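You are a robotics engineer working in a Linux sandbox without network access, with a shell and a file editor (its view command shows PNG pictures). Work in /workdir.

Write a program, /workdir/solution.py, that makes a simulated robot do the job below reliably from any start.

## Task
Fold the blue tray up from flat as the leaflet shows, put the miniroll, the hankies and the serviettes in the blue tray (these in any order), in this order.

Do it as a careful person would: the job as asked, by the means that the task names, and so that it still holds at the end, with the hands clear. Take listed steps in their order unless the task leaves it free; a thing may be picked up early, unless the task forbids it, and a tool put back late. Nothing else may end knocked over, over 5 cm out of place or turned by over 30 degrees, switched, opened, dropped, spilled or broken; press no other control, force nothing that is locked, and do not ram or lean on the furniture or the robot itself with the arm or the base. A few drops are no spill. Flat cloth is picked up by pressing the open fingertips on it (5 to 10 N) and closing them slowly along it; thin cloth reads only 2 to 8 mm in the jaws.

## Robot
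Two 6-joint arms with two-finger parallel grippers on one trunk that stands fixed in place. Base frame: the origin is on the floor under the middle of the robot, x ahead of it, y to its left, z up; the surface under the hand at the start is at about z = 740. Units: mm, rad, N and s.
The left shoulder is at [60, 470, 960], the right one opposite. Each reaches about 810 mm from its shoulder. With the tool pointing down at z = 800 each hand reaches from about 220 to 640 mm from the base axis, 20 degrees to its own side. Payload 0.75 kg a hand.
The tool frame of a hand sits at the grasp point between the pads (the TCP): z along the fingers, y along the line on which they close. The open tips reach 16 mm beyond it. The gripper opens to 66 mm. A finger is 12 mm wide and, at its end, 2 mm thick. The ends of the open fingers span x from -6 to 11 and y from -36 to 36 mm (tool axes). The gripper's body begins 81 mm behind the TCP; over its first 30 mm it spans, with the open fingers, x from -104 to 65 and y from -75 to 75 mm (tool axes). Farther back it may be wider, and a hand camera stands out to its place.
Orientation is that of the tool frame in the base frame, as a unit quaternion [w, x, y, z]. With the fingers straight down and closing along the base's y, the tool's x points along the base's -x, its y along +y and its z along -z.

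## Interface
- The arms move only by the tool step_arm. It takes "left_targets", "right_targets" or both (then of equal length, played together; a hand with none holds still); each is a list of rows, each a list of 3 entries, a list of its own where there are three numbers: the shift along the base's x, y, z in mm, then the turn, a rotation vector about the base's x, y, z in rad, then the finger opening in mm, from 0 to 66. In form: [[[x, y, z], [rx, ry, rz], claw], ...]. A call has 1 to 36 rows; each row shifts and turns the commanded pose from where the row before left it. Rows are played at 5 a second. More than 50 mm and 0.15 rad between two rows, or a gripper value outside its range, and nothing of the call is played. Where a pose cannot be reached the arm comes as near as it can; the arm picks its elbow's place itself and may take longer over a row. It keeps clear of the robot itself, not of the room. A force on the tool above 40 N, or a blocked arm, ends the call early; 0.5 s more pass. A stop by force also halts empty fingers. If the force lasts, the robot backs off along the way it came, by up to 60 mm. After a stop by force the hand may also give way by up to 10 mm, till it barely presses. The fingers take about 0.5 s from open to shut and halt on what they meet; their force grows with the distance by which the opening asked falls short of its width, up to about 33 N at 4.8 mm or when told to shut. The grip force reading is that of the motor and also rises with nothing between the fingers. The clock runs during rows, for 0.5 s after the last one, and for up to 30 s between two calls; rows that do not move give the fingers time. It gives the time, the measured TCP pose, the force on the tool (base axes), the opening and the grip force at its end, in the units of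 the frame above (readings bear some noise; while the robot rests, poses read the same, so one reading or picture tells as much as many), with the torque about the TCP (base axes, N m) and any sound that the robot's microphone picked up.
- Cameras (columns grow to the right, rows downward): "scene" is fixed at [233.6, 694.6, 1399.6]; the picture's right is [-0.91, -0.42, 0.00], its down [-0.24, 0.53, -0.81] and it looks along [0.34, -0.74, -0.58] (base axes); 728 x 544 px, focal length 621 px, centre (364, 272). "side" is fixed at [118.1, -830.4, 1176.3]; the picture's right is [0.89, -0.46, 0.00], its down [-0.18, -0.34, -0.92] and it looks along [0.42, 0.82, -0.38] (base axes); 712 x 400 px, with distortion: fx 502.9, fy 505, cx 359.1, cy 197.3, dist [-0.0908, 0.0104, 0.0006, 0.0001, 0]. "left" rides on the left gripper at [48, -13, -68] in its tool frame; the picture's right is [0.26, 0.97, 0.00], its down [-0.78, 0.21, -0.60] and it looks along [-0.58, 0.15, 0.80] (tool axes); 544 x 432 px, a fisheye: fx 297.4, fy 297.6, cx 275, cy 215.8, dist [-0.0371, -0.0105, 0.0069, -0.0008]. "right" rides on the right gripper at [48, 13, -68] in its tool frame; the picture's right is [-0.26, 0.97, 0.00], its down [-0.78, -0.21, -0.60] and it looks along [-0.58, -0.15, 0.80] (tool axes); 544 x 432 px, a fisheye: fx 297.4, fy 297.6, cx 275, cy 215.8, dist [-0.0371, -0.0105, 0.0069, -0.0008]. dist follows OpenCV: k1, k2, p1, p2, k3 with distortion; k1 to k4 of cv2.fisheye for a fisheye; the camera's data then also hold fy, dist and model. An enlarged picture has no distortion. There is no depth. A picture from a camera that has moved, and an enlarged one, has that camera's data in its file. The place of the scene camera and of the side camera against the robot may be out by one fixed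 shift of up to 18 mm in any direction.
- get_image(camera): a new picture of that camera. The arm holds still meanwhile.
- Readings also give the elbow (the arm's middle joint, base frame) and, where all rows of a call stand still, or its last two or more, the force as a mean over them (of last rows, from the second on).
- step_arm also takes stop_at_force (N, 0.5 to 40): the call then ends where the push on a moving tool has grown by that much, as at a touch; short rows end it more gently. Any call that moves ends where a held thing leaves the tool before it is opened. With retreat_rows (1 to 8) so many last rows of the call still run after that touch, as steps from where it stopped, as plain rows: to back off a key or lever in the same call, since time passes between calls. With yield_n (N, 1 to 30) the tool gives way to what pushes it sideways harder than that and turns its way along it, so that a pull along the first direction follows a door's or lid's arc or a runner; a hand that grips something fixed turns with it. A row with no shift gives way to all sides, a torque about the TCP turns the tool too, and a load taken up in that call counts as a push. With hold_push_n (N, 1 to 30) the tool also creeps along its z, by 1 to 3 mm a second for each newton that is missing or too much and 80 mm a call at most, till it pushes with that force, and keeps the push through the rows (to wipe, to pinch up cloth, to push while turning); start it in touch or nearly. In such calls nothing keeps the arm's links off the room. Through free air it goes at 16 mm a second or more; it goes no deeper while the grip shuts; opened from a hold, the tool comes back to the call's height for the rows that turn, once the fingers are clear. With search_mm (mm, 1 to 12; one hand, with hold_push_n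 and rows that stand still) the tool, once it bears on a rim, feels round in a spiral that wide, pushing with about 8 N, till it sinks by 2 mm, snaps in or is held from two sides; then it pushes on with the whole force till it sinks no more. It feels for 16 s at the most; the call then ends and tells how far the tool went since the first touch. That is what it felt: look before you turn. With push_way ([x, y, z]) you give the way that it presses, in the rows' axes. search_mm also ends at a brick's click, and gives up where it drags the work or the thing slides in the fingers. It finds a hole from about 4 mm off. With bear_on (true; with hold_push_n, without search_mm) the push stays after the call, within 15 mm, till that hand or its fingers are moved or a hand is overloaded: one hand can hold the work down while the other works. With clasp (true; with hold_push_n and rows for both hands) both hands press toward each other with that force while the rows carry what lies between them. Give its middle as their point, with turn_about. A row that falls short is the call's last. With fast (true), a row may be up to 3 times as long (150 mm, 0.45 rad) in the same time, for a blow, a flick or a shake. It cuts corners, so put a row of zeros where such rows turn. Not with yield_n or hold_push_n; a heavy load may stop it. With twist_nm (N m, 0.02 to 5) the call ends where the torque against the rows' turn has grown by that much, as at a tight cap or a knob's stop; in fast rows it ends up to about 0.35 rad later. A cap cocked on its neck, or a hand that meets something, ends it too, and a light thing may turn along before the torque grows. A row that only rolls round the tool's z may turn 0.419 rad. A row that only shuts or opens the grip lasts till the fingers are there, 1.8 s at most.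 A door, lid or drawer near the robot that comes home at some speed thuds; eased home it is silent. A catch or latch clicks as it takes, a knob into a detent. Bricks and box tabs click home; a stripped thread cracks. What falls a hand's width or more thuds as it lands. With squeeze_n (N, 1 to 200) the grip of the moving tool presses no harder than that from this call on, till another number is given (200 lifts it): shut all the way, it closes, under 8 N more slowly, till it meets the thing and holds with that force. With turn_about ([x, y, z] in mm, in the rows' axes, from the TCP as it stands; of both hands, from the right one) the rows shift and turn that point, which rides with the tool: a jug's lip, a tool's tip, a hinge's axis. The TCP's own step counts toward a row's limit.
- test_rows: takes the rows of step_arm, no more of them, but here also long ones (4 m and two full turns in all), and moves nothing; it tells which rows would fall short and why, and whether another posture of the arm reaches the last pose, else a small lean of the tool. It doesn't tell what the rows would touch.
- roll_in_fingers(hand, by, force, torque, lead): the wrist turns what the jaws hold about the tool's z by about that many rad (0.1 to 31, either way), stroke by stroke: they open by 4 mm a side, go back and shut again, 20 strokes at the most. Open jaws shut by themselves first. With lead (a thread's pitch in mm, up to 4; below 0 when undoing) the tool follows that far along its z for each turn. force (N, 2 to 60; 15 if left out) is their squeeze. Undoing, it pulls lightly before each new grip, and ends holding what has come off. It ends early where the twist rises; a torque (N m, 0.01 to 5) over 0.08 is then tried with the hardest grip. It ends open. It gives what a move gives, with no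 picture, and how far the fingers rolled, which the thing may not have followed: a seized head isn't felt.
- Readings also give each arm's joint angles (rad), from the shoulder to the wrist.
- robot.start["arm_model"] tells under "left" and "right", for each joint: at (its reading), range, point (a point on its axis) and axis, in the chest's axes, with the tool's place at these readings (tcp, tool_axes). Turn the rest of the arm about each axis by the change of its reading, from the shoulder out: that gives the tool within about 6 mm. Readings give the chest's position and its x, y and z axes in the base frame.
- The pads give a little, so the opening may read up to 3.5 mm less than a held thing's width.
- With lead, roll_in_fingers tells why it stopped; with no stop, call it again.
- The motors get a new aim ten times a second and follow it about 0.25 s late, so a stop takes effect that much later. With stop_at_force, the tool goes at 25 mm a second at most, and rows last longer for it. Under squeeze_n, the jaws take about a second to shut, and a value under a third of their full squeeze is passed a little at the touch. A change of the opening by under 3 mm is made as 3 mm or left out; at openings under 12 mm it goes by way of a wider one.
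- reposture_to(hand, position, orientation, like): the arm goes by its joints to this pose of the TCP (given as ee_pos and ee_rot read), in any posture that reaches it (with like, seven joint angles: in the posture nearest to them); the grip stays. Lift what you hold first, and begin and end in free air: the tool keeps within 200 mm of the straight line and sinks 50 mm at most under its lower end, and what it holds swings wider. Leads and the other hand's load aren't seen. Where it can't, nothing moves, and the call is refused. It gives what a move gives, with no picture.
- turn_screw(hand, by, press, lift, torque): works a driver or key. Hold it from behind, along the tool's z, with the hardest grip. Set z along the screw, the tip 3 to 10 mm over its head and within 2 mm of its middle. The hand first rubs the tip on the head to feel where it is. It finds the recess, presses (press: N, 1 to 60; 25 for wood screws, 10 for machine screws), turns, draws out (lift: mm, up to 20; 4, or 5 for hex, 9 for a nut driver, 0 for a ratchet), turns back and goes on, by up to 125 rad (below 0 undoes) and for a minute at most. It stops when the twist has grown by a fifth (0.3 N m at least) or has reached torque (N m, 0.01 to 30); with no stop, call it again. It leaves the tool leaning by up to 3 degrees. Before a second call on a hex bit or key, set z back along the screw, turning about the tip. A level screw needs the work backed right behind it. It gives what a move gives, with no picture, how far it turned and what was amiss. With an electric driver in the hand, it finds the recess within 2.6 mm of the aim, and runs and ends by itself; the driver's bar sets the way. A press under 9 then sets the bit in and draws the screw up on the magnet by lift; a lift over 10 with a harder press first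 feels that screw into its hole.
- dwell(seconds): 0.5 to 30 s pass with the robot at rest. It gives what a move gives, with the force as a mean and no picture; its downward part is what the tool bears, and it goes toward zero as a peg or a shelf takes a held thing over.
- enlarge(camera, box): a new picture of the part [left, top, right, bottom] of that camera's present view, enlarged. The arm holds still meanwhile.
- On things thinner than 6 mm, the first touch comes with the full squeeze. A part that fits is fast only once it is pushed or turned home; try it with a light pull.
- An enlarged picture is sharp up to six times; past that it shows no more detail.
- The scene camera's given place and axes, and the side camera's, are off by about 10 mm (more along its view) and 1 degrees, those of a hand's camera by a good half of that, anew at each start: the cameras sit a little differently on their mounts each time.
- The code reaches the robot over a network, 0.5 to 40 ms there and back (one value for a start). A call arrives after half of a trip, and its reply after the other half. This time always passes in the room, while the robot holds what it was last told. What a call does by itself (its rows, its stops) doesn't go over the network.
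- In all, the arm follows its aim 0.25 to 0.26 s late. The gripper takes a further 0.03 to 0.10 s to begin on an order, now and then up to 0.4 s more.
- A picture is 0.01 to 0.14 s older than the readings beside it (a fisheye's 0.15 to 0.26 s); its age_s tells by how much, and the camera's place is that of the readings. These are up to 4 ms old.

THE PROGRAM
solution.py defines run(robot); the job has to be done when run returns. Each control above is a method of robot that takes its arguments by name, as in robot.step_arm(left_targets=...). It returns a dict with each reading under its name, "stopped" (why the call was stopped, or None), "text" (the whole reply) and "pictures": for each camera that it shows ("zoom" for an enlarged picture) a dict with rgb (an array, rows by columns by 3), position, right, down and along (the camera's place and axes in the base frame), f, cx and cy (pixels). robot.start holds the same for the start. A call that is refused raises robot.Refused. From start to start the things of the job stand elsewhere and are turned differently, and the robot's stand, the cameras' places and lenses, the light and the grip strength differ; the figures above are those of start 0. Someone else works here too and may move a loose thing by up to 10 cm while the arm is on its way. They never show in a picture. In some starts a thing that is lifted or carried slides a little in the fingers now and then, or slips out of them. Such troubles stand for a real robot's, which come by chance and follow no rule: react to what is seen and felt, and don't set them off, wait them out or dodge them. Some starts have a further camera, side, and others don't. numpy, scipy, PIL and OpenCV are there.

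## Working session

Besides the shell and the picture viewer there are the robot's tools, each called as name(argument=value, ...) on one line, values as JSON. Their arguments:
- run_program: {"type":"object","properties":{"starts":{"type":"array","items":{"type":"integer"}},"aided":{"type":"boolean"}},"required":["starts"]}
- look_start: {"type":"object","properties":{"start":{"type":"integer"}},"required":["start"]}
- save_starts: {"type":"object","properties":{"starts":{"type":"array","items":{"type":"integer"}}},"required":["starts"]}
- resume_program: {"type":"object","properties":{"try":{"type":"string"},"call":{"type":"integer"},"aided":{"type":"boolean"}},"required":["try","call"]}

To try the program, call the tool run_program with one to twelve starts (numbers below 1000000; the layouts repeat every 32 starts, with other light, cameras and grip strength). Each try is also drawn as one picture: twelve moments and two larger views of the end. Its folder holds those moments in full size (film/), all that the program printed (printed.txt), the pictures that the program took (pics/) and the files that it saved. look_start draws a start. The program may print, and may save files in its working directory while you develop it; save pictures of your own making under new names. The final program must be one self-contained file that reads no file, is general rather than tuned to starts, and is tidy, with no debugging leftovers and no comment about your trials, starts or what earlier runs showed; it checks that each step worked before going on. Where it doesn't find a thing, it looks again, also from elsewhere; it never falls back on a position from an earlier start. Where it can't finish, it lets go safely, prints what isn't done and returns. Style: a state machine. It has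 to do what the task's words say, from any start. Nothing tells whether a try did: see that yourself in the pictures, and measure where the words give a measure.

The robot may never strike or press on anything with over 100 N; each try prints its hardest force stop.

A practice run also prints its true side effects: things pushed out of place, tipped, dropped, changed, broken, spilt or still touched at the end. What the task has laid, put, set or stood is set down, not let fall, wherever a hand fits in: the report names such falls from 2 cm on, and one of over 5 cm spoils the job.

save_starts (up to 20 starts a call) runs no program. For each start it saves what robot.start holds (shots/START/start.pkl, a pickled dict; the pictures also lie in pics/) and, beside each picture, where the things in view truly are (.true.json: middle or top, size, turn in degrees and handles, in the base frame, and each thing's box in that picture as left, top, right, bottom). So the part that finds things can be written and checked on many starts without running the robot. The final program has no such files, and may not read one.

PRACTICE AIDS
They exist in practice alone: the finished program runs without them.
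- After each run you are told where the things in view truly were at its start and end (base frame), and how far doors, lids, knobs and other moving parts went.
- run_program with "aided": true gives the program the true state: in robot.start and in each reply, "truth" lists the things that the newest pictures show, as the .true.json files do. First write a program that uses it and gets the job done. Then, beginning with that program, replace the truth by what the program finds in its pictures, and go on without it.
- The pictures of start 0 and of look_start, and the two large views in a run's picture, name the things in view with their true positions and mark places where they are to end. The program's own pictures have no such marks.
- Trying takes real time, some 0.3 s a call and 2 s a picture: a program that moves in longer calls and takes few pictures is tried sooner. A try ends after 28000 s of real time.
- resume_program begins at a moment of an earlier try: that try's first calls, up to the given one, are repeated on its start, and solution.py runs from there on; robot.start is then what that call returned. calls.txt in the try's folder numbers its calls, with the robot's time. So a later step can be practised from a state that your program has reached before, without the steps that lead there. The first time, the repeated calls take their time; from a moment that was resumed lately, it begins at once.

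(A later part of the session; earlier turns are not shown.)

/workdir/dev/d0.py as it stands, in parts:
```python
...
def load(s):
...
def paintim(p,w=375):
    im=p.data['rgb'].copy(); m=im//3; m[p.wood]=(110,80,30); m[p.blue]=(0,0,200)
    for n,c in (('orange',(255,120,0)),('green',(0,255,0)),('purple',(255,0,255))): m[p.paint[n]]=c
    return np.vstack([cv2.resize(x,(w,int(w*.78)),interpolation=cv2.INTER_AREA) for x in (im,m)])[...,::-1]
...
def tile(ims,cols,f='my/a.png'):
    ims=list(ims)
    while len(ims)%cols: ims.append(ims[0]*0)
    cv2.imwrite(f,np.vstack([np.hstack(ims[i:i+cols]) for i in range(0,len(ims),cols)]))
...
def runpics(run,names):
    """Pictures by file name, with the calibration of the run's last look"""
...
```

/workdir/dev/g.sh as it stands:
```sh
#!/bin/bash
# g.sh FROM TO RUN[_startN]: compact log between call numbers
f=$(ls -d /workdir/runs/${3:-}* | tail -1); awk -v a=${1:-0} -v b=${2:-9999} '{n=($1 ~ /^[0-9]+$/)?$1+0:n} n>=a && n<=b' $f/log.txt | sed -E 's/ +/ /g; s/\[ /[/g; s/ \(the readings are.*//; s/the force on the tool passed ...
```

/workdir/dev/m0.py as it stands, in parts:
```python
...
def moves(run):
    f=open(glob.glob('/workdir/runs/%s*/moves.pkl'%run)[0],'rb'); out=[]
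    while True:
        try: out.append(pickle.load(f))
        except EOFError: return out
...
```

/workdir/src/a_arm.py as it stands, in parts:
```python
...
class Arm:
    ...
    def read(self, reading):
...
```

```bash
cd /workdir && W=230 dev/g.sh 287 380 071_start44 | sed -E 's/fw=[0-9]+ bw=[0-9]+ lfe=[0-9]+ lbe=[0-9]+ low=[0-9]+ lwt=[0-9]+ liw=[0-9]+ //; s/lfe=.*liw=[0-9/]+ //' | grep -v "STATE \(decide\|judge\)"
```

```text
287 t429 w991 STATE approach ('end', ('inner', -1), 'right') 
 288 t432 rise r[-0.1 -43.8 135.2] lag[1.9 0.8 0.2] r0.6 F[1 0 -6] q0.2 w55.9
 289 t436 travel l[0.3 40.0 134.1] lag[0.3 -2.0 -0.9] r0.6 F[8 -8 -2] q0.2 w56.4 r[0.7 -217.9 135.0] lag[0.7 -0.2 -0.0] r0.5 F[7 5 -2] q0.1 w64.9
 SEE tray [382.8 -10.5 -2.3] err [5.8 -2.5 -0.3] fw=88/89 bw=88/89 rfe=91/91 rbe=92/90 row=0/3 riw=14/11 agree [(64, 0), (31, 0), (30, 0)] | h[4 -3] | s[2 -3] | m[6 -2]
 293 t437 press l[0.1 41.4 32.1] lag[0.1 -0.6 1.1] r0.2 F[2 -2 2] q0.1 w56.4
 294 t439 press l[-0.1 41.5 4.1] lag[-0.1 -0.5 4.1] r0.3 F[-2 2 24] q0.5 w56.3 p8
 295 t441 descend r[-0.9 -216.5 35.3] lag[-0.9 1.2 0.3] r0.3 F[2 1 2] q0.2 w64.9
 296 t442 descend r[-1.3 -216.1 18.0] lag[-1.3 1.6 0.1] r0.3 F[1 1 3] q0.2 w64.9
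296 t442 w1010 STATE close_end 
 297 t443 close_end r[-0.1 -218.4 8.4] lag[-0.1 -0.8 -1.5] r0.4 F[2 1 2] q0.1 w64.9 rfe=91 rbe=92 riw=14
 298 t447 close_end r[1.7 -180.3 63.0] lag[1.7 -5.1 -1.5] r0.5 F[0 -3 -6] q0.2 w65.3 rfe=91 rbe=92 row=10 rwt=10 riw=34
 299 t451 close_end r[3.0 -43.4 111.8] lag[3.0 -3.1 0.6] r0.7 F[-5 -6 2] q0.1 w64.9 rfe=91 rbe=92 row=83 rwt=13 riw=45
 300 t454 close_end r[0.6 -151.0 61.5] lag[0.6 -0.7 0.2] r0.4 F[-4 -3 2] q0.2 w64.9 rfe=91 rbe=92 row=38 riw=22
 301 t457 close_end r[0.1 -67.3 85.8] lag[0.1 -0.1 -2.0] r0.7 F[-6 -10 2] q0.1 w65.5 p3 rfe=91 rbe=92 row=90 rwt=9 riw=31
 302 t459 close_end r[-0.2 -57.8 72.5] lag[-0.2 -2.2 -2.3] r0.2 F[-4 -5 7] q0.2 w64.8 p4 rfe=91 rbe=92 row=90 rwt=50 riw=43
 303 t461 close_end r[-0.0 -59.9 54.8] lag[-0.0 -4.3 -2.1] r1.1 F[-5 -3 7] q0.1 w64.4 p4 rfe=90 rbe=90 row=89 rwt=98 riw=43
 304 t463 close_end r[0.8 -81.5 128.6] lag[0.8 -2.5 0.6] r0.5 F[1 1 -5] q0.2 w64.9 rfe=89 rbe=89 row=89 rwt=49 riw=22
 305 t466 close_end r[-0.2 -167.4 99.1] lag[-0.2 -2.4 0.0] r0.5 F[-4 -6 0] q0.2 w64.9 rfe=89 rbe=89 row=48 rwt=49 riw=22
 306 t469 close_end r[1.4 -94.6 49.9] lag[1.4 -3.2 -1.7] r0.3 F[-4 -7 4] q0.2 w64.9 p1 rfe=89 rbe=89 row=87 rwt=83 riw=31
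 307 t470 close_end r[1.3 -94.3 33.3] lag[1.3 -1.4 1.1] r0.5 F[1 3 4] q0.2 w44.4 p1 rfe=89 rbe=89 row=88 rwt=91 riw=48
 308 t472 close_end r[-0.1 -98.3 12.2] lag[-0.1 -0.3 0.2] r0.4 F[0 2 5] q0.2 w31.5 p1 rfe=90 rbe=90 row=89 rwt=98 riw=63
 !! stopped in row 4 (left hand):  40 N
 309 t473 close_end r[0.9 -105.9 13.3] lag[0.0 0.0 0.0] r0.0 F[-2 -4 3] q0.2 w8.2 rfe=90 rbe=90 row=90 rwt=69 riw=111
309 t473 w1060 STATE recover 
 310 t475 open_hands l[1.6 40.6 4.7] lag[0.8 -0.4 0.4] r0.3 F[2 -2 -1] q0.2 w66.0 r[0.5 -106.1 13.3] lag[-0.3 -0.2 -0.0] r0.2 F[-1 -1 0] q0.2 w18.4
 311 t478 rise l[0.3 41.5 133.2] lag[-1.1 0.8 -1.8] r0.6 F[1 -1 -4] q0.2 w66.0 r[1.5 -104.2 133.6] lag[0.7 1.7 -1.4] r0.4 F[2 2 -5] q0.1 w17.9
 312 t482 travel l[-60.7 215.5 167.2] lag[-0.7 0.5 -2.8] r0.5 F[6 -5 -2] q0.1 w66.0 r[-61.2 -213.4 167.0] lag[-1.2 1.6 -3.0] r0.3 F[5 4 -1] q0.2 w65.5
 SEE tray [383.7 -30.1 -2.5] err [4.7 -3.1 -0.5] fw=88/90 bw=88/88 rfe=90/91 rbe=90/90 row=89/91 rwt=75/57 riw=97/40 agree [(79, 0), (27, 0), (46, 0)] | h[4 -3] | s[2 -3] | m[6 -2]
315 t482 w1074 STATE approach ('end', ('inner', -1), 'right') 
 316 t487 travel l[-0.8 43.9 132.1] lag[-0.8 1.9 -2.9] r0.4 F[-7 8 0] q0.2 w57.0 r[-1.7 -100.1 134.9] lag[-1.7 2.1 -0.1] r0.3 F[-5 -6 0] q0.2 w65.5
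 SEE tray [384.0 -30.0 -2.4] err [5.0 -3.0 -0.4] fw=88/89 bw=88/89 rfe=90/89 rbe=90/89 row=89/89 rwt=75/86 riw=97/94 agree [(58, 1), (29, 0), (17, 0)] | h[4 -3] | s[2 -3] | m[6 -2]
 320 t489 press l[-1.6 41.0 30.7] lag[-1.6 -1.0 -0.4] r0.2 F[1 -1 3] q0.2 w57.0
 321 t491 press l[-0.8 41.5 3.9] lag[-0.8 -0.5 3.9] r0.5 F[-12 13 27] q0.6 w56.8 p8
 322 t492 descend r[-1.3 -101.2 111.1] lag[-1.3 1.0 -0.8] r0.3 F[1 1 3] q0.2 w65.5
 323 t493 descend r[-0.2 -102.5 94.1] lag[-0.2 -0.4 -0.9] r0.3 F[0 1 3] q0.2 w65.5
323 t493 w1090 STATE close_end 
 324 t496 close_end r[3.5 -83.7 65.2] lag[3.5 -1.3 6.8] r0.5 F[3 4 -1] q0.1 w55.9 rfe=92 rbe=92 row=61 rwt=63 riw=53
 !! stopped in row 6 (right hand):  55 N
 325 t497 close_end r[3.1 -88.8 65.2] lag[0.0 0.0 0.0] r0.0 F[-4 -5 4] q0.1 w44.0 rfe=98 rbe=99 row=61 rwt=66 riw=49
325 t497 w1097 STATE recover 
 326 t499 open_hands l[-0.9 41.1 4.7] lag[-0.3 0.1 0.5] r0.4 F[-3 2 1] q0.2 w65.8 r[3.1 -89.1 65.3] lag[-0.0 -0.3 0.1] r0.1 F[2 3 1] q0.2 w54.1
 327 t501 rise l[-3.5 42.3 131.0] lag[-2.7 1.2 -4.0] r0.5 F[0 1 -4] q0.2 w65.8 r[3.8 -89.3 133.4] lag[0.7 -0.5 -1.6] r0.1 F[1 1 -4] q0.2 w54.1
 328 t505 travel l[-59.9 216.7 167.3] lag[0.1 1.7 -2.7] r0.3 F[5 -4 -2] q0.2 w65.8 r[-61.4 -214.5 165.7] lag[-1.4 0.5 -4.3] r0.5 F[5 3 -2] q0.0 w63.9
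 SEE tray [385.8 -31.9 -3.2] err [4.8 -2.9 -0.2] fw=88/90 bw=88/88 rfe=92/89 rbe=92/89 row=50/50 rwt=54/37 riw=54/72 agree [(90, 1), (57, 0), (36, 0)] | h[4 -3] | s[2 -3] | m[6 -2]
331 t505 w1109 STATE approach ('end', ('inner', -1), 'right') 
 332 t510 travel l[-0.4 44.1 132.0] lag[-0.4 2.1 -3.0] r0.4 F[-8 8 0] q0.1 w56.8 r[2.4 -149.4 133.6] lag[2.4 -0.2 -1.4] r0.2 F[-4 -3 2] q0.2 w63.9
 SEE tray [385.5 -31.9 -3.1] err [4.5 -2.9 -0.1] fw=88/90 bw=88/88 rfe=92/89 rbe=92/89 row=50/50 rwt=54/37 riw=54/71 agree [(85, 3), (29, 0), (66, 3)] | h[4 -3] | s[2 -3] | m[6 -2]
 336 t512 press l[-0.2 41.2 32.2] lag[-0.2 -0.8 1.2] r0.2 F[1 -1 3] q0.1 w56.8
 337 t514 press l[-0.8 42.2 4.2] lag[-0.8 0.2 4.2] r0.4 F[-9 8 24] q0.3 w56.8 p8
 338 t515 descend r[-0.3 -149.5 97.4] lag[-0.3 -0.3 -0.2] r0.2 F[1 0 2] q0.2 w63.9
 339 t516 descend r[-0.0 -149.4 81.2] lag[-0.0 -0.2 0.6] r0.1 F[2 1 3] q0.2 w63.9
339 t516 w1124 STATE close_end 
 340 t519 close_end r[0.5 -82.9 59.9] lag[0.5 -0.5 1.5] r0.5 F[2 2 -2] q0.0 w56.3 rfe=92 rbe=92 row=88 rwt=54 riw=54
 341 t521 close_end r[0.3 -94.2 30.4] lag[0.3 -1.3 -1.8] r0.4 F[2 2 4] q0.1 w44.4 p1 rfe=89 rbe=89 row=86 rwt=58 riw=86
 342 t523 close_end r[-0.6 -99.0 10.7] lag[-0.6 -1.0 -1.3] r0.6 F[1 2 4] q0.2 w31.1 p1 rfe=90 rbe=90 row=89 rwt=78 riw=86
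 !! stopped in row 2 (left hand):  40 N
 343 t524 close_end r[0.7 -105.1 9.6] lag[0.0 0.0 0.0] r0.0 F[-1 -3 3] q0.2 w8.2 rfe=90 rbe=90 row=90 rwt=71 riw=109
343 t524 w1137 STATE recover 
 344 t526 open_hands l[-0.5 41.1 4.8] lag[-0.6 -0.5 0.6] r0.1 F[-1 1 0] q0.2 w65.8 r[0.7 -105.0 9.6] lag[-0.0 0.1 -0.0] r0.0 F[-1 -2 0] q0.2 w18.0
 345 t527 rise l[-1.4 43.1 130.2] lag[-1.1 1.8 -4.8] r0.6 F[0 0 -4] q0.2 w65.8 r[-1.6 -105.0 133.3] lag[-2.3 0.1 -1.7] r0.1 F[0 0 -5] q0.3 w18.0
 346 t531 travel l[-61.0 216.1 168.2] lag[-1.0 1.1 -1.8] r0.5 F[6 -4 -2] q0.2 w65.8 r[-62.6 -214.4 167.2] lag[-2.6 0.6 -2.8] r0.3 F[6 4 0] q0.2 w65.8
 SEE tray [386.6 -32.3 -2.5] err [4.6 -2.3 0.5] fw=88/90 bw=88/88 rfe=90/89 rbe=90/89 row=90/91 rwt=76/48 riw=104/43 agree [(80, 1), (47, 0), (48, 0)] | h[4 -3] | s[2 -3] | m[6 -2]
349 t531 w1149 STATE fetch serviettes
 350 t537 travel r[43.6 -340.9 140.7] lag[0.9 1.8 0.5] r0.2 F[-6 -1 -1] q0.2 w65.8 l[-60.1 216.8 168.3] lag[-0.1 1.8 -1.7] r0.4 F[5 -2 0] q0.1 w65.8
 SEE tray [386.6 -32.3 -2.5] err [4.6 -2.3 0.5] fw=88/89 bw=88/89 rfe=90/89 rbe=90/89 row=90/89 rwt=76/86 riw=104/94 agree [(75, 3), (53, 0), (41, 0)] | h[4 -3] | s[3 -4] | m[6 -2]
352 t537 w1157 STATE pick 
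 353 t539 hover r[40.0 -327.3 62.5] lag[-0.8 0.1 0.5] r0.3 F[1 0 3] q0.2 w65.8
 SHIFT serviettes False [0.0 0.0 0.8] gone False
 355 t541 take r[39.2 -318.4 16.7] lag[-0.7 -0.4 -1.3] r0.2 F[1 -1 3] q0.2 w65.8
 356 t545 take r[36.8 -318.0 15.2] lag[-3.0 0.0 -2.8] r0.6 F[-4 -1 2] q0.2 w0.0
356 t545 w1165 STATE recover 
 357 t546 open_hands l[-62.6 216.5 169.0] lag[-2.6 1.5 -1.0] r0.2 F[-3 1 -2] q0.2 w65.8 r[36.6 -318.2 15.2] lag[-3.2 -0.1 -2.8] r0.6 F[2 1 0] q0.2 w13.9
 358 t548 rise r[38.8 -317.4 134.3] lag[-1.1 0.7 -0.7] r0.3 F[0 0 -5] q0.2 w13.9
 359 t552 travel l[-62.0 215.8 170.1] lag[-2.0 0.8 0.1] r0.2 F[-1 1 -1] q0.1 w65.8 r[-60.4 -215.7 168.5] lag[-0.4 -0.7 -1.5] r0.4 F[7 3 -1] q0.2 w65.8
 SEE tray [387.0 -32.6 -2.9] err [5.0 -2.6 0.1] fw=88/89 bw=88/89 rfe=90/89 rbe=90/89 row=90/89 rwt=76/86 riw=104/94 agree [(72, 2), (57, 0), (40, 0)] | h[4 -3] | s[4 -4] | m[6 -2]
362 t552 w1176 STATE fetch serviettes
 363 t558 travel r[32.8 -420.2 140.8] lag[-0.5 0.3 0.5] r0.4 F[-4 1 -1] q0.1 w65.8 l[-59.1 214.2 168.7] lag[0.9 -0.8 -1.3] r0.5 F[-4 2 0] q0.1 w65.8
 SEE tray [387.0 -32.6 -2.9] err [5.0 -2.6 0.1] fw=88/89 bw=88/89 rfe=90/89 rbe=90/89 row=90/89 rwt=76/86 riw=104/94 agree [(72, 2), (57, 0), (40, 0)] | h[4 -3] | s[3 -4] | m[6 -2]
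365 t558 w1186 STATE pick 
 366 t560 hover r[30.7 -402.5 64.0] lag[0.3 1.3 1.9] r0.3 F[2 -1 3] q0.2 w65.8
 SHIFT serviettes False [2.0 -0.1 0.3] gone False
 368 t562 take r[28.3 -396.3 16.1] lag[-1.1 -1.8 -1.9] r0.3 F[1 0 4] q0.2 w65.8
 369 t564 take r[27.5 -395.1 14.9] lag[-1.9 -0.5 -3.1] r0.0 F[1 -1 3] q0.2 w49.1
369 t564 w1194 STATE set_in_tray 
 370 t565 set_in_tray r[26.7 -395.1 60.6] lag[-2.7 -0.5 -2.4] r0.3 F[0 0 -5] q0.3 w49.1
 !! stopped in row 12 (right hand): the held thing left the tool; the commanded pose is now the measured one
 371 t568 set_in_tray r[21.7 -264.9 62.1] lag[0.0 0.0 0.0] r0.0 F[2 0 0] q0.1 w25.3
371 t568 w1202 STATE recover 
 372 t572 open_hands r[28.2 -394.7 31.0] lag[-1.2 -0.2 -1.0] r0.3 F[1 1 3] q0.2 w0.7
 373 t574 open_hands r[27.4 -394.9 16.9] lag[-2.0 -0.4 -1.1] r0.3 F[3 0 3] q0.2 w0.7
 374 t575 open_hands l[-58.1 213.6 169.6] lag[0.0 -0.1 0.2] r0.0 F[0 1 0] q0.1 w65.8 r[27.7 -395.3 16.7] lag[-1.7 -0.7 -1.3] r0.2 F[1 0 3] q0.1 w13.6
 375 t577 rise r[27.3 -396.3 131.2] lag[-2.1 -1.8 -3.8] r0.5 F[0 0 -4] q0.2 w13.6
 376 t581 travel l[-60.1 215.0 168.0] lag[-0.1 0.0 -2.0] r0.5 F[6 -4 -2] q0.1 w65.8 r[-60.9 -216.5 167.4] lag[-0.9 -1.5 -2.6] r0.4 F[3 1 -2] q0.2 w63.6
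 SEE tray [386.8 -32.4 -2.8] err [4.8 -2.4 0.2] fw=88/89 bw=88/88 rfe=90/89 rbe=90/89 row=90/89 rwt=76/86 riw=104/94 agree [(76, 1), (60, 0), (37, 0)] | h[4 -3] | s[3 -4] | m[6 -2]
379 t581 w1219 STATE fetch serviettes
 380 t585 travel r[8.1 -320.6 141.3] lag[0.5 2.0 1.0] r0.4 F[-5 -1 2] q0.2 w63.6 l[-60.6 215.0 169.8] lag[-0.6 0.0 -0.2] r0.3 F[6 -5 -1] q0.1 w65.8
 SEE tray [386.8 -32.4 -2.8] err [4.8 -2.4 0.2] fw=88/89 bw=88/88 rfe=90/89 rbe=90/89 row=90/89 rwt=76/86 riw=104/94 agree [(76, 1), (60, 0), (37, 0)] | h[4 -3] | s[2 -3] | m[6 -2]
```

```bash
cd /workdir && cat > dev/t27.py <<'E'
import pickle,sys
run,a,b=sys.argv[1],int(sys.argv[2]),int(sys.argv[3])
f=open(f'runs/{run}/moves.pkl','rb')
while True:
    try: n,k,r,_=pickle.load(f)
    except EOFError: break
    if a<=n<=b:
        t={x['name']:x for x in r.get('truth') or []}
        g=lambda s:t.get('blue tray '+s,{}).get('now')
        print(n,r['t'],t.get('blue tray',{}).get('centre'),t.get('blue tray',{}).get('yaw'),[g(s+' '+w) for s in('left','right') for w in('outer wall','wall top','inner wall')],r['left_contact_force'],r['right_contact_force'])
E
python3 dev/t27.py 071_start44 294 346; W=200 dev/g.sh 247 256 071_start47 | sed -E 's/fw=[0-9]+ bw=[0-9]+ lfe=[0-9]+ lbe=[0-9]+ //'; W=200 dev/g.sh 283 293 071_start48 | sed -E 's/fw=[0-9]+ bw=[0-9]+ lfe=[0-9]+ lbe=[0-9]+ //'
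```

```text
294 439.4 [379.0, -9.0, 741.0] -92.0 [89.6, 84.2, 95.1, None, 0.2, 14.3] [-2.0, 2.2, 23.8] [5.9, 4.2, -2.9]
295 440.7 [379.0, -9.0, 741.0] -92.0 [89.6, 84.2, 95.1, 0.2, 0.2, 14.3] [-1.9, 3.0, 26.2] [2.0, 0.6, 2.0]
296 441.7 [379.0, -9.0, 741.0] -92.0 [89.6, 84.2, 95.1, 0.2, 0.2, 14.3] [-1.6, 3.3, 27.0] [1.2, 0.8, 3.2]
297 442.9 [379.0, -9.0, 741.0] -92.0 [89.6, 84.2, 95.1, 0.2, 0.2, 14.3] [-2.0, 3.5, 26.4] [1.7, 1.3, 2.3]
298 446.9 [379.0, -9.0, 741.0] -92.0 [89.6, 84.2, 95.1, 9.9, 10.5, 33.9] [-1.0, 2.7, 25.6] [-0.3, -2.5, -6.3]
299 450.6 [379.0, -9.0, 741.0] -92.0 [89.6, 84.2, 95.1, 83.0, 13.1, 45.3] [-6.3, 5.5, 23.3] [-5.4, -6.0, 2.2]
300 453.9 [379.0, -9.0, 741.0] -92.0 [89.6, 84.2, 95.1, 38.3, 1.4, 21.6] [-5.2, 5.2, 24.1] [-3.7, -3.3, 2.0]
301 456.9 [379.0, -9.0, 741.0] -92.0 [89.6, 84.2, 95.1, 90.5, 8.6, 30.6] [-4.3, 6.1, 24.5] [-6.3, -10.0, 2.3]
302 458.6 [379.0, -9.0, 741.0] -92.0 [89.6, 84.2, 95.1, 90.2, 49.8, 42.6] [-4.6, 4.2, 24.8] [-3.8, -4.6, 7.3]
303 460.6 [379.0, -9.0, 741.0] -92.0 [89.6, 84.2, 95.1, 88.6, 98.2, 43.3] [-4.4, 4.6, 24.1] [-5.2, -2.9, 7.0]
304 462.9 [379.0, -9.0, 741.0] -92.0 [89.6, 84.2, 95.1, None, 48.8, 22.1] [-4.8, 4.4, 25.5] [1.1, 1.1, -4.7]
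305 465.7 [379.0, -10.0, 741.0] -92.0 [89.6, 84.2, 95.1, 48.0, 48.8, 22.1] [-4.4, 4.4, 24.5] [-4.6, -5.9, 0.3]
306 468.8 [379.0, -10.0, 741.0] -92.0 [89.6, 84.2, 95.1, 87.2, 83.2, 31.4] [-3.9, 4.0, 23.8] [-4.3, -6.7, 3.7]
307 470.2 [379.0, -10.0, 741.0] -92.0 [89.6, 84.2, 95.1, 88.1, 90.9, 47.6] [-4.4, 3.1, 24.7] [1.4, 2.5, 4.4]
308 472.1 [379.0, -10.0, 741.0] -92.0 [89.6, 84.2, 95.1, 89.1, 98.2, 62.7] [-3.9, 3.1, 24.1] [-0.1, 2.5, 4.7]
309 473.3 [380.0, -10.0, 741.0] -92.0 [89.6, 84.2, 95.1, 90.0, 69.4, 110.7] [1.1, -0.3, 5.0] [-2.3, -4.2, 3.3]
310 474.9 [379.0, -15.0, 742.0] -92.0 [89.6, 84.2, 95.1, 89.2, 72.1, 98.5] [2.0, -2.1, -0.8] [-0.9, -1.4, -0.4]
311 477.5 [379.0, -27.0, 741.0] -92.0 [89.6, 84.2, 95.1, 89.2, 74.7, 97.0] [0.6, -1.2, -4.2] [1.6, 2.0, -4.8]
312 481.5 [379.0, -27.0, 741.0] -92.0 [89.6, 84.2, 95.1, 89.2, 74.7, 97.0] [5.4, -4.8, -2.3] [5.3, 3.6, -1.4]
316 487.0 [379.0, -27.0, 741.0] -92.0 [89.6, 84.2, 95.1, 89.2, 74.7, 97.0] [-6.9, 8.0, 0.2] [-5.6, -5.8, -0.2]
320 488.6 [379.0, -27.0, 741.0] -92.0 [89.6, 84.2, 95.1, 89.2, 74.7, 97.0] [1.2, -0.7, 3.1] [-4.0, -4.0, -0.2]
321 490.9 [380.0, -29.0, 741.0] -92.0 [89.6, 84.2, 95.1, 89.2, 74.5, 97.1] [-11.2, 13.6, 27.3] [-4.2, -3.2, -0.4]
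322 491.9 [380.0, -29.0, 741.0] -92.0 [89.6, 84.2, 95.1, None, 53.4, 57.6] [-10.3, 12.2, 26.9] [0.9, 1.4, 3.3]
323 492.8 [380.0, -29.0, 741.0] -92.0 [89.6, 84.2, 95.1, None, 53.4, 57.6] [-11.3, 11.7, 26.9] [0.0, 0.9, 3.0]
324 495.7 [380.0, -29.0, 741.0] -92.0 [89.6, 84.2, 95.1, 60.9, 62.6, 52.8] [-10.6, 13.0, 28.7] [3.2, 3.4, -0.7]
325 497.3 [380.0, -29.0, 741.0] -92.0 [89.6, 84.2, 95.1, 61.3, 66.5, 49.1] [0.6, -0.9, 4.3] [-3.9, -4.8, 4.0]
326 499.1 [381.0, -29.0, 741.0] -93.0 [89.6, 84.2, 95.1, 55.2, 61.6, 54.2] [-2.6, 2.0, 1.1] [2.2, 2.9, 0.7]
327 501.1 [381.0, -29.0, 741.0] -93.0 [89.6, 84.2, 95.1, 50.5, 53.8, 54.5] [-0.1, 0.6, -4.1] [1.1, 0.9, -4.1]
328 505.0 [381.0, -29.0, 741.0] -93.0 [89.6, 84.2, 95.1, 50.5, 53.8, 54.5] [5.0, -4.7, -1.8] [5.0, 2.5, -1.5]
332 510.4 [381.0, -29.0, 741.0] -93.0 [89.6, 84.2, 95.1, 50.5, 53.8, 54.5] [-7.2, 8.2, 0.2] [-4.6, -2.5, 2.3]
336 511.9 [381.0, -29.0, 741.0] -93.0 [89.6, 84.2, 95.1, 50.5, 53.8, 54.5] [1.2, -1.0, 3.4] [-3.3, -2.7, 1.6]
337 514.3 [382.0, -30.0, 741.0] -93.0 [89.6, 84.2, 95.1, 50.1, 53.7, 54.5] [-8.6, 8.7, 24.2] [-3.0, -2.9, 1.0]
338 515.2 [382.0, -30.0, 741.0] -93.0 [89.6, 84.2, 95.1, 50.1, 53.7, 54.5] [-8.1, 9.5, 24.6] [1.1, 0.4, 2.2]
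339 516.1 [382.0, -30.0, 741.0] -93.0 [89.6, 84.2, 95.1, 50.1, 53.7, 54.5] [-8.6, 10.0, 24.0] [1.7, 0.6, 2.9]
340 519.3 [382.0, -30.0, 741.0] -93.0 [89.6, 84.2, 95.1, 88.4, 53.5, 54.5] [-6.6, 9.0, 24.6] [2.3, 1.9, -2.1]
341 521.0 [382.0, -30.0, 741.0] -93.0 [89.6, 84.2, 95.1, 86.4, 57.8, 85.6] [-7.5, 7.6, 24.8] [1.7, 1.9, 3.5]
342 523.0 [382.0, -30.0, 741.0] -93.0 [89.6, 84.2, 95.1, 88.7, 77.5, 86.1] [-7.1, 8.4, 25.6] [1.2, 1.7, 3.6]
343 523.9 [383.0, -31.0, 741.0] -93.0 [89.6, 84.2, 95.1, 90.0, 70.9, 109.2] [0.2, 0.3, 5.1] [-1.4, -3.3, 2.6]
344 525.5 [383.0, -31.0, 741.0] -93.0 [89.6, 84.2, 95.1, 89.7, 75.4, 103.7] [-1.2, 1.5, 0.0] [-1.3, -1.6, 0.2]
345 527.4 [382.0, -30.0, 741.0] -93.0 [89.6, 84.2, 95.1, 89.7, 75.5, 103.6] [-0.4, 0.3, -4.5] [-0.2, 0.3, -4.6]
346 531.4 [382.0, -30.0, 741.0] -93.0 [89.6, 84.2, 95.1, 89.7, 75.5, 103.6] [5.3, -4.7, -1.9] [6.2, 3.5, -0.2]
 247 t378 close_end r[0.2 -92.6 50.7] lag[0.2 -1.1 -0.8] r0.4 F[-5 -6 3] q0.1 w66.0 p1 liw=15 rfe=90 rbe=89 row=89 rwt=82 riw=30
 248 t379 close_end r[0.0 -92.9 32.0] lag[0.0 -0.0 -0.1] r0.5 F[0 2 4] q0.2 w44.4 p1 liw=15 rfe=90 rbe=90 row=88 rwt=96 riw=43
 249 t381 close_end r[-1.1 -96.7 12.6] lag[-1.1 1.3 0.6] r0.5 F[-1 1 5] q0.2 w31.2 p1 liw=15 rfe=90 rbe=90 row=89 rwt=98 riw=63
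 !! stopped in row 2 (left hand):  40 N
 250 t382 close_end r[1.9 -102.9 12.4] lag[0.0 0.0 0.0] r0.0 F[-1 -5 4] q0.3 w8.2 liw=15 rfe=90 rbe=90 row=90 rwt=69 riw=111
250 t382 w903 STATE recover 
 251 t383 open_hands l[-0.9 41.8 4.3] lag[-0.8 -1.7 0.7] r0.3 F[0 1 1] q0.2 w66.0 r[-1.2 -97.7 12.7] lag[-3.1 5.2 0.2] r0.6 F[0 0 1] q0.2 w18.5
 252 t385 rise l[-3.1 39.5 133.2] lag[-2.5 -2.8 -1.8] r0.3 F[1 -1 -5] q0.2 w66.0 r[-2.5 -97.4 133.8] lag[-4.4 5.5 -1.2] r0.4 F[3 3 -4] q0.0 w18.0
 253 t389 travel l[-63.6 214.7 166.9] lag[-3.6 -0.3 -3.1] r0.4 F[6 -5 -2] q0.3 w66.0 r[-65.2 -208.5 166.2] lag[-5.2 6.5 -3.8] r0.5 F[5 3 -1] q0.2 w65.8
 SEE tray [375.3 -19.2 -0.4] err [-2.7 0.8 0.6] fw=87/88 bw=85/83 lfe=90/91 lbe=90/94 low=1/2 liw=14/13 rfe=89/90 rbe=88/90 row=50/52 rwt=53/52 riw=56/54 agree [(81, 0), (38, 0), (40, 0)] | h[5 0] | s
256 t389 w917 STATE judge 
256 t389 w917 STATE judge_end 
256 t389 w917 STATE decide 
256 t389 w917 STATE approach ('end', ('inner', -1), 'right') 
 283 t444 close_end l[0.4 165.3 99.3] lag[0.4 0.2 0.2] r0.3 F[-3 6 1] q0.1 w65.1 low=49 lwt=50 liw=18 rfe=90 rbe=90 row=90 rwt=84 riw=95
 284 t447 close_end l[1.6 94.2 51.2] lag[1.6 2.8 -0.3] r0.2 F[-2 7 3] q0.2 w65.1 p1 low=90 lwt=84 liw=26 rfe=90 rbe=90 row=90 rwt=84 riw=95
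 285 t448 close_end l[1.0 93.8 32.6] lag[1.0 0.9 0.5] r0.2 F[0 -2 4] q0.2 w44.4 p1 low=88 lwt=98 liw=38 rfe=90 rbe=90 row=90 rwt=84 riw=95
 286 t450 close_end l[0.7 97.6 12.5] lag[0.7 -0.4 0.5] r0.3 F[0 -2 5] q0.2 w31.1 p1 low=89 lwt=98 liw=60 rfe=90 rbe=90 row=90 rwt=84 riw=95
 !! stopped in row 3 (right hand):  40 N
 287 t452 close_end l[1.9 106.7 12.6] lag[0.0 0.0 0.0] r0.0 F[-3 6 0] q0.3 w8.1 low=90 lwt=71 liw=109 rfe=90 rbe=90 row=90 rwt=84 riw=95
287 t452 w1020 STATE recover 
 288 t453 open_hands l[1.9 106.7 12.7] lag[-0.0 0.0 0.1] r0.1 F[0 1 0] q0.2 w18.1 r[1.7 -40.4 5.5] lag[-0.2 -0.5 0.2] r0.2 F[-4 -2 0] q0.2 w65.9
 289 t455 rise l[0.8 106.5 131.3] lag[-1.0 -0.1 -3.7] r0.1 F[0 0 -4] q0.3 w18.1 r[-0.4 -41.7 131.9] lag[-2.3 -1.5 -3.1] r0.4 F[-1 0 -4] q0.3 w65.9
 290 t459 travel l[-62.2 214.4 164.4] lag[-2.2 -0.6 -5.6] r0.5 F[2 -6 -1] q0.2 w65.9 r[-60.6 -215.4 167.7] lag[-0.6 -0.4 -2.3] r0.3 F[9 1 -1] q0.2 w65.9
 SEE tray [414.6 17.9 15.1] err [6.6 0.9 0.1] fw=88/89 bw=88/89 lfe=90/90 lbe=90/91 low=90/94 lwt=78/75 liw=102/92 rfe=90/89 rbe=90/89 row=90/87 rwt=84/86 riw=95/94 agree [(38, 0), (67, 0), (58, 0)] |
293 t459 w1033 STATE judge 
293 t459 w1033 STATE judge_end 
293 t459 w1033 STATE decide 
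293 t459 w1033 STATE approach ('end', ('inner', 1), 'left') 
```

```bash
cd /workdir && grep -h "heard" runs/06[1-9]*/log.txt runs/07*/log.txt | sort | uniq -c; W=250 dev/g.sh 354 385 071_start47 | sed -E 's/fw=.*agree/agree/'; cat dev/t19.py; ls runs/071_start47/pics | grep png | tail -75 | head -30 | tr '\n' ' '
```

```text
     37      !! heard: click, click
 355 t532 set_in_tray r[1.2 19.7 100.8] lag[-0.9 -1.5 -2.3] r0.6 F[-7 -9 0] q0.2 w49.4
 356 t534 set_in_tray r[0.7 21.3 25.0] lag[-1.3 0.1 -0.1] r0.2 F[1 2 2] q0.2 w49.4
 357 t536 set_in_tray r[2.3 6.2 21.6] lag[0.2 4.2 2.8] r1.1 F[-2 -2 7] q0.1 w49.2
 358 t538 let_go r[2.3 6.6 21.6] lag[0.2 4.6 2.8] r1.2 F[2 1 0] q0.1 w57.4
358 t538 w1165 STATE check_packed 
 359 t539 rise r[3.5 0.2 134.8] lag[1.4 -1.8 -0.2] r0.2 F[0 0 -4] q0.2 w57.4
 360 t540 travel r[-25.2 -26.8 159.8] lag[-0.2 -1.8 -0.2] r0.4 F[7 11 -2] q0.2 w66.0
 SEE tray [378.8 -25.7 0.6] err [-2.2 0.3 0.6] agree [(64, 0), (59, 0), (29, 0)] | h[2 8] | s[-1 -1] | m[-3 6]
363 t540 w1174 STATE decide 
363 t540 w1174 STATE search 
 364 t546 travel l[-93.4 357.2 280.2] lag[1.8 0.6 0.2] r0.3 F[0 -1 -5] q0.2 w66.0 r[-101.7 -302.3 278.5] lag[0.2 1.0 -1.5] r0.4 F[5 3 2] q0.2 w66.0
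367 t546 w1185 STATE decide 
367 t546 w1185 STATE fetch serviettes
 368 t551 travel r[-17.5 3.6 145.3] lag[0.5 1.2 2.2] r0.4 F[-7 -9 0] q0.1 w66.0 l[-64.1 216.8 170.7] lag[-4.1 1.8 0.7] r0.4 F[0 1 2] q0.3 w66.0
 SEE tray [378.8 -25.7 0.6] err [-2.2 0.3 0.6] agree [(64, 0), (59, 0), (29, 0)] | h[2 -1] | s[22 -21] | m[-3 6]
370 t551 w1193 STATE decide 
370 t551 w1193 STATE fetch serviettes
 371 t555 travel r[18.0 -40.4 143.1] lag[-0.6 0.8 0.0] r0.6 F[8 8 -1] q0.2 w66.0 l[-64.1 216.8 167.3] lag[-4.1 1.8 -2.7] r0.6 F[-3 2 1] q0.2 w66.0
 SEE tray [378.8 -25.7 0.6] err [-2.2 0.3 0.6] agree [(64, 0), (59, 0), (29, 0)] | h[2 -1] | s?[22 -21] | m[-3 6]
373 t555 w1200 STATE decide 
373 t555 w1200 STATE search 
 374 t559 travel l[49.0 451.9 259.6] lag[3.2 -3.3 -0.4] r0.4 F[-6 -1 -2] q0.2 w66.0 r[38.3 -402.9 263.0] lag[1.3 1.8 3.0] r0.4 F[-2 0 -3] q0.2 w66.0
377 t559 w1207 STATE decide 
377 t559 w1207 STATE fetch serviettes
 378 t564 travel r[-22.2 4.0 142.5] lag[-0.4 0.7 -0.6] r0.2 F[-6 -10 0] q0.2 w66.0 l[-59.3 214.3 170.8] lag[0.7 -0.7 0.8] r0.2 F[1 0 3] q0.1 w66.0
 SEE tray [378.8 -25.7 0.6] err [-2.2 0.3 0.6] agree [(64, 0), (59, 0), (29, 0)] | h[2 -1] | s[22 -21] | m[-3 6]
380 t564 w1214 STATE decide 
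380 t564 w1214 STATE fetch serviettes
 381 t568 travel r[20.6 -43.2 140.9] lag[1.9 -2.0 -2.2] r0.4 F[8 9 -1] q0.2 w66.0 l[-59.5 214.9 170.2] lag[0.5 -0.1 0.2] r0.2 F[-1 0 2] q0.1 w66.0
 SEE tray [378.8 -25.7 0.6] err [-2.2 0.3 0.6] agree [(64, 0), (59, 0), (29, 0)] | h[2 -1] | s[312 611] | m[-3 6]
383 t568 w1221 STATE decide 
383 t568 w1221 STATE fetch serviettes
 384 t573 travel l[281.0 589.6 136.5] lag[-2.0 1.3 1.5] r0.2 F[-10 0 0] q0.2 w66.0 r[-60.7 -217.0 170.3] lag[-0.7 -2.0 0.3] r0.1 F[6 3 0] q0.2 w66.0
 SEE tray [378.8 -25.7 0.6] err [-2.2 0.3 0.6] agree [(64, 0), (59, 0), (29, 0)] | h[2 -1] | s?[312 611] | m[-3 6]
exec(open('dev/d0.py').read())
import base64
run=sys.argv[1]; idx=int(sys.argv[2])
d=glob.glob(f'runs/{run}*')[0]; ck=pickle.loads(base64.b64decode(open(sorted(glob.glob(d+'/ck_*.txt'))[1]).read()))[2]; table=ck['table']
L=looked(sorted(glob.glob(f'runs/{run}*/look_*.pkl'))[1])
fit0=Thing.fit
def fit(self,pictures):
    h=self.state.copy(); fit0(self,pictures); print('   from',h,len(pictures),'->',self.state*[1,1,57.3],self.size,'%.0f'%self.overlap(pictures),[self.shown_in(p) for p in pictures])
Thing.fit=fit
for names in sys.argv[3:]:
    P=runpics(run,names.split(',')); th=things()[idx]; T=L.T[th.name]
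    print(names,T['centre'],T['yaw']); print(th.find(P,table.within),th.state*[1,1,57.3],th.size)
289_right.png 311_scene.png 312_left.png 313_right.png 316_scene.png 317_left.png 318_right.png 350_scene.png 351_left.png 352_right.png 355_right.png 356_scene.png 358_right.png 363_scene.png 364_left.png 365_right.png 372_scene.png 373_left.png 374_right.png 376_right.png 377_scene.png 379_right.png 384_scene.png 385_left.png 386_right.png 393_scene.png 394_left.png 395_right.png 397_scene.png 398_left.png 
```

```bash
cd /workdir && ls runs/071_start47/pics | grep png | tail -52 | tr '\n' ' '; echo; tail -80 runs/071_start47/calls.txt | head -22; cat dev/d0.py
```

```text
385_left.png 386_right.png 393_scene.png 394_left.png 395_right.png 397_scene.png 398_left.png 399_right.png 401_right.png 402_scene.png 404_right.png 405_scene.png 407_scene.png 408_left.png 409_right.png 411_right.png 412_scene.png 414_right.png 415_scene.png 417_left.png 418_scene.png 420_scene.png 421_left.png 422_right.png 424_right.png 425_scene.png 427_right.png 428_scene.png 430_scene.png 431_left.png 432_right.png 434_left.png 435_scene.png 437_scene.png 438_left.png 439_right.png 441_right.png 442_scene.png 444_right.png 445_scene.png 447_scene.png 448_left.png 449_right.png 451_right.png 452_scene.png 454_right.png 455_scene.png 457_scene.png 458_left.png 459_right.png 461_right.png 462_scene.png 
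352 528.9 s get_image
353 528.9 s get_image
354 529.0 s get_image
355 532.2 s step_arm
356 534.1 s step_arm
357 536.0 s step_arm
358 537.5 s step_arm
359 539.2 s step_arm
360 540.5 s step_arm
361 540.5 s get_image
362 540.6 s get_image
363 540.6 s get_image
364 545.6 s step_arm
365 545.7 s get_image
366 545.7 s get_image
367 545.7 s get_image
368 550.7 s step_arm
369 550.7 s get_image
370 550.7 s get_image
371 555.2 s step_arm
372 555.2 s get_image
373 555.3 s get_image
import pickle,sys,time,glob,json
sys.path.insert(0,'dev'); from geo import start,truth; from v1 import true_tray
exec(''.join(open(f).read() for f in sorted(glob.glob('src/*.py'))))
np.set_printoptions(precision=1,suppress=True,linewidth=220,floatmode='fixed',sign=' ')
FLAT=np.r_[40,40,.2,np.full(12,1e-4)]
def load(s):
    log,pics,T=pickle.load(open(f'runs/047_start{s}/cal.pkl','rb')); S=start(s)
    arms={h:Arm(h,S) for h in SIDE}; cams={h:Camera(arms[h]) for h in SIDE}; cams['scene']=Camera(); P=[]
    A=lambda c:(lambda u,_,v:u@v)(*np.linalg.svd(np.c_[c['right'],c['down'],c['along']]))
    for h,c,_ in pics:
        if h in arms:
            a=arms[h]; p0,R0=Arm(h,S).read_pose; m=R0.T@(S['pictures'][h]['position']-p0); M=R0.T@A(S['pictures'][h]); R=A(c)@M.T
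            a.read_q=a.solve(c['position']-R@m,R)
        P.append(Picture(c,cams[h]))
    return arms,cams,P
def load0(s):
    S=start(s); arms={h:Arm(h,S) for h in SIDE}; cams={h:Camera(arms[h]) for h in SIDE}; cams['scene']=Camera()
    return arms,cams,[Picture(S['pictures'][c],cams[c]) for c in ('scene','left','right')]
def things(): return [Thing('hankies','green',(105,50,26)),Thing('serviettes','orange',(100,52,36)),Thing('miniroll','purple',(52,52,98),True)]
def paintim(p,w=375):
    im=p.data['rgb'].copy(); m=im//3; m[p.wood]=(110,80,30); m[p.blue]=(0,0,200)
    for n,c in (('orange',(255,120,0)),('green',(0,255,0)),('purple',(255,0,255))): m[p.paint[n]]=c
    return np.vstack([cv2.resize(x,(w,int(w*.78)),interpolation=cv2.INTER_AREA) for x in (im,m)])[...,::-1]
def drawim(tray,p,w=380,th=()):
    im=p.data['rgb'].copy(); k,px,n=tray.silhouette(p); k2,_,_=tray.match(p,3)
    for i,u in zip(k,px): cv2.circle(im,tuple((u*16).astype(int)),32,(0,255,0) if i in k2 else (255,0,0),-1,cv2.LINE_AA,4)
    for t in th: cv2.polylines(im,[cv2.convexHull(np.clip(p.project(t.hull()),-2000,2000).astype(np.int32))],True,(255,255,0),1)
    return cv2.resize(im,(w,int(w*.79)),interpolation=cv2.INTER_AREA)[...,::-1]
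def tile(ims,cols,f='my/a.png'):
    ims=list(ims)
    while len(ims)%cols: ims.append(ims[0]*0)
    cv2.imwrite(f,np.vstack([np.hstack(ims[i:i+cols]) for i in range(0,len(ims),cols)]))
import types
_m=types.ModuleType('solmod'); _m.__dict__.update(globals()); sys.modules['solmod']=_m
NAMES = {('wall', -1): 'front wall', ('wall', 1): 'back wall'}
for _sy, _s in ((1, 'left'), (-1, 'right')):
    NAMES |= {('ear', -1, _sy): _s + ' front ear', ('ear', 1, _sy): _s + ' back ear', ('outer', _sy): _s + ' outer wall', ('top', _sy): _s + ' wall top', ('inner', _sy): _s + ' inner wall'}
def looked(run,n=None):
    f=glob.glob(f'runs/{run}*/look_{n:03d}.pkl')[0] if n is not None else run
    before,a,k,after,T,P,th=pickle.load(open(f,'rb')); pics=[]
    for d,c,q in P:
        if c.arm: c.arm.read_q=q
        pics.append(Picture(d,c))
    tr=Tray(); tr.state=after.copy(); tt=Tray(); t=T.get('blue tray')
    if t:
        tt.state[:3]=*t['centre'][:2],rad(wrapped(t['yaw']+90,180))
        for h,nm in NAMES.items(): tt[h]=T.get('blue tray '+nm,{}).get('now',0)
    return types.SimpleNamespace(before=before,a=a,k=k,tray=tr,true=tt,T=T,pics=pics,th=th)
def runpics(run,names):
    """Pictures by file name, with the calibration of the run's last look"""
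    from PIL import Image
    d=glob.glob(f'runs/{run}*')[0]; L=looked(sorted(glob.glob(d+'/look_*.pkl'))[-1]); S=start(int(d.split('start')[-1])%32)
    cams={(p.arm.name if p.arm else 'scene'):p.camera for p in L.pics}; P=[]
    A=lambda c:(lambda u,_,v:u@v)(*np.linalg.svd(np.c_[c['right'],c['down'],c['along']]))
    for n in names:
        h=n.split('_')[1]; c=json.load(open(f'{d}/pics/{n}.json')); c['rgb']=np.array(Image.open(f'{d}/pics/{n}.png').convert('RGB'))
        if h!='scene':
            a=cams[h].arm; p0,R0=Arm(h,S).read_pose; m=R0.T@(S['pictures'][h]['position']-p0); M=R0.T@A(S['pictures'][h]); R=A(c)@M.T
            a.read_q=a.solve(c['position']-R@m,R); a.width=66
        P.append(Picture(c,cams[h]))
    return P
```

```bash
cd /workdir && python3 dev/t19.py 071_start47 1 393_scene,394_left,395_right 397_scene,398_left,399_right 401_right,402_scene 404_right,405_scene; python3 - <<'E'
exec(open('dev/d0.py').read())
P=runpics('071_start47',['393_scene','395_right','401_right','402_scene'])
tile([paintim(p,400) for p in P],4)
E
```

```text
393_scene,394_left,395_right [447.0, -325.0, 758.0] -106.0
   from [ 360.0    0.0    0.0] 3 -> [382.4 -20.4   0.6] (100, 52, 36) 6308 [np.False_, np.False_, np.False_]
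   from [464.0 -40.0   0.0] 3 -> [399.3 -46.1  80.0] (100, 52, 36) 6139 [np.False_, np.False_, np.False_]
False [ 0.0  0.0  0.0] (100, 52, 36)
397_scene,398_left,399_right [447.0, -325.0, 758.0] -106.0
   from [ 744.0  584.0    0.0] 2 -> [ 737.1  616.4   80.0] (100, 52, 36) 1466 [np.False_, np.True_]
   from [368.0  -8.0   0.0] 3 -> [384.7 -24.7  -3.3] (100, 52, 36) 7978 [np.False_, np.True_, np.False_]
   from [ 848.0  544.0    0.0] 2 -> [ 860.0  596.0   23.7] (100, 36, 52) 217 [np.True_, np.False_]
   from [472.0 -48.0   0.0] 3 -> [385.0 -25.0 183.5] (100, 52, 36) 7960 [np.False_, np.True_, np.False_]
True [384.7 -24.7  -3.3] (100, 52, 36)
401_right,402_scene [447.0, -325.0, 758.0] -106.0
   from [424.0 -24.0   0.0] 2 -> [400.6 -43.3  83.1] (100, 52, 36) 5041 [np.False_, np.True_]
   from [312.0 -24.0   0.0] 1 -> [382.9 -20.3 182.1] (100, 52, 36) 3132 [np.False_]
True [400.6 -43.3  83.1] (100, 52, 36)
404_right,405_scene [447.0, -325.0, 758.0] -106.0
   from [ 624.0  504.0    0.0] 1 -> [ 690.0  579.0  177.8] (100, 52, 36) 772 [np.False_]
   from [424.0 -24.0   0.0] 1 -> [379.7 -18.1  -1.2] (100, 52, 36) 2840 [np.False_]
   from [312.0 -32.0   0.0] 1 -> [379.9 -18.4  -2.0] (100, 52, 36) 2837 [np.False_]
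False [ 0.0  0.0  0.0] (100, 52, 36)
```

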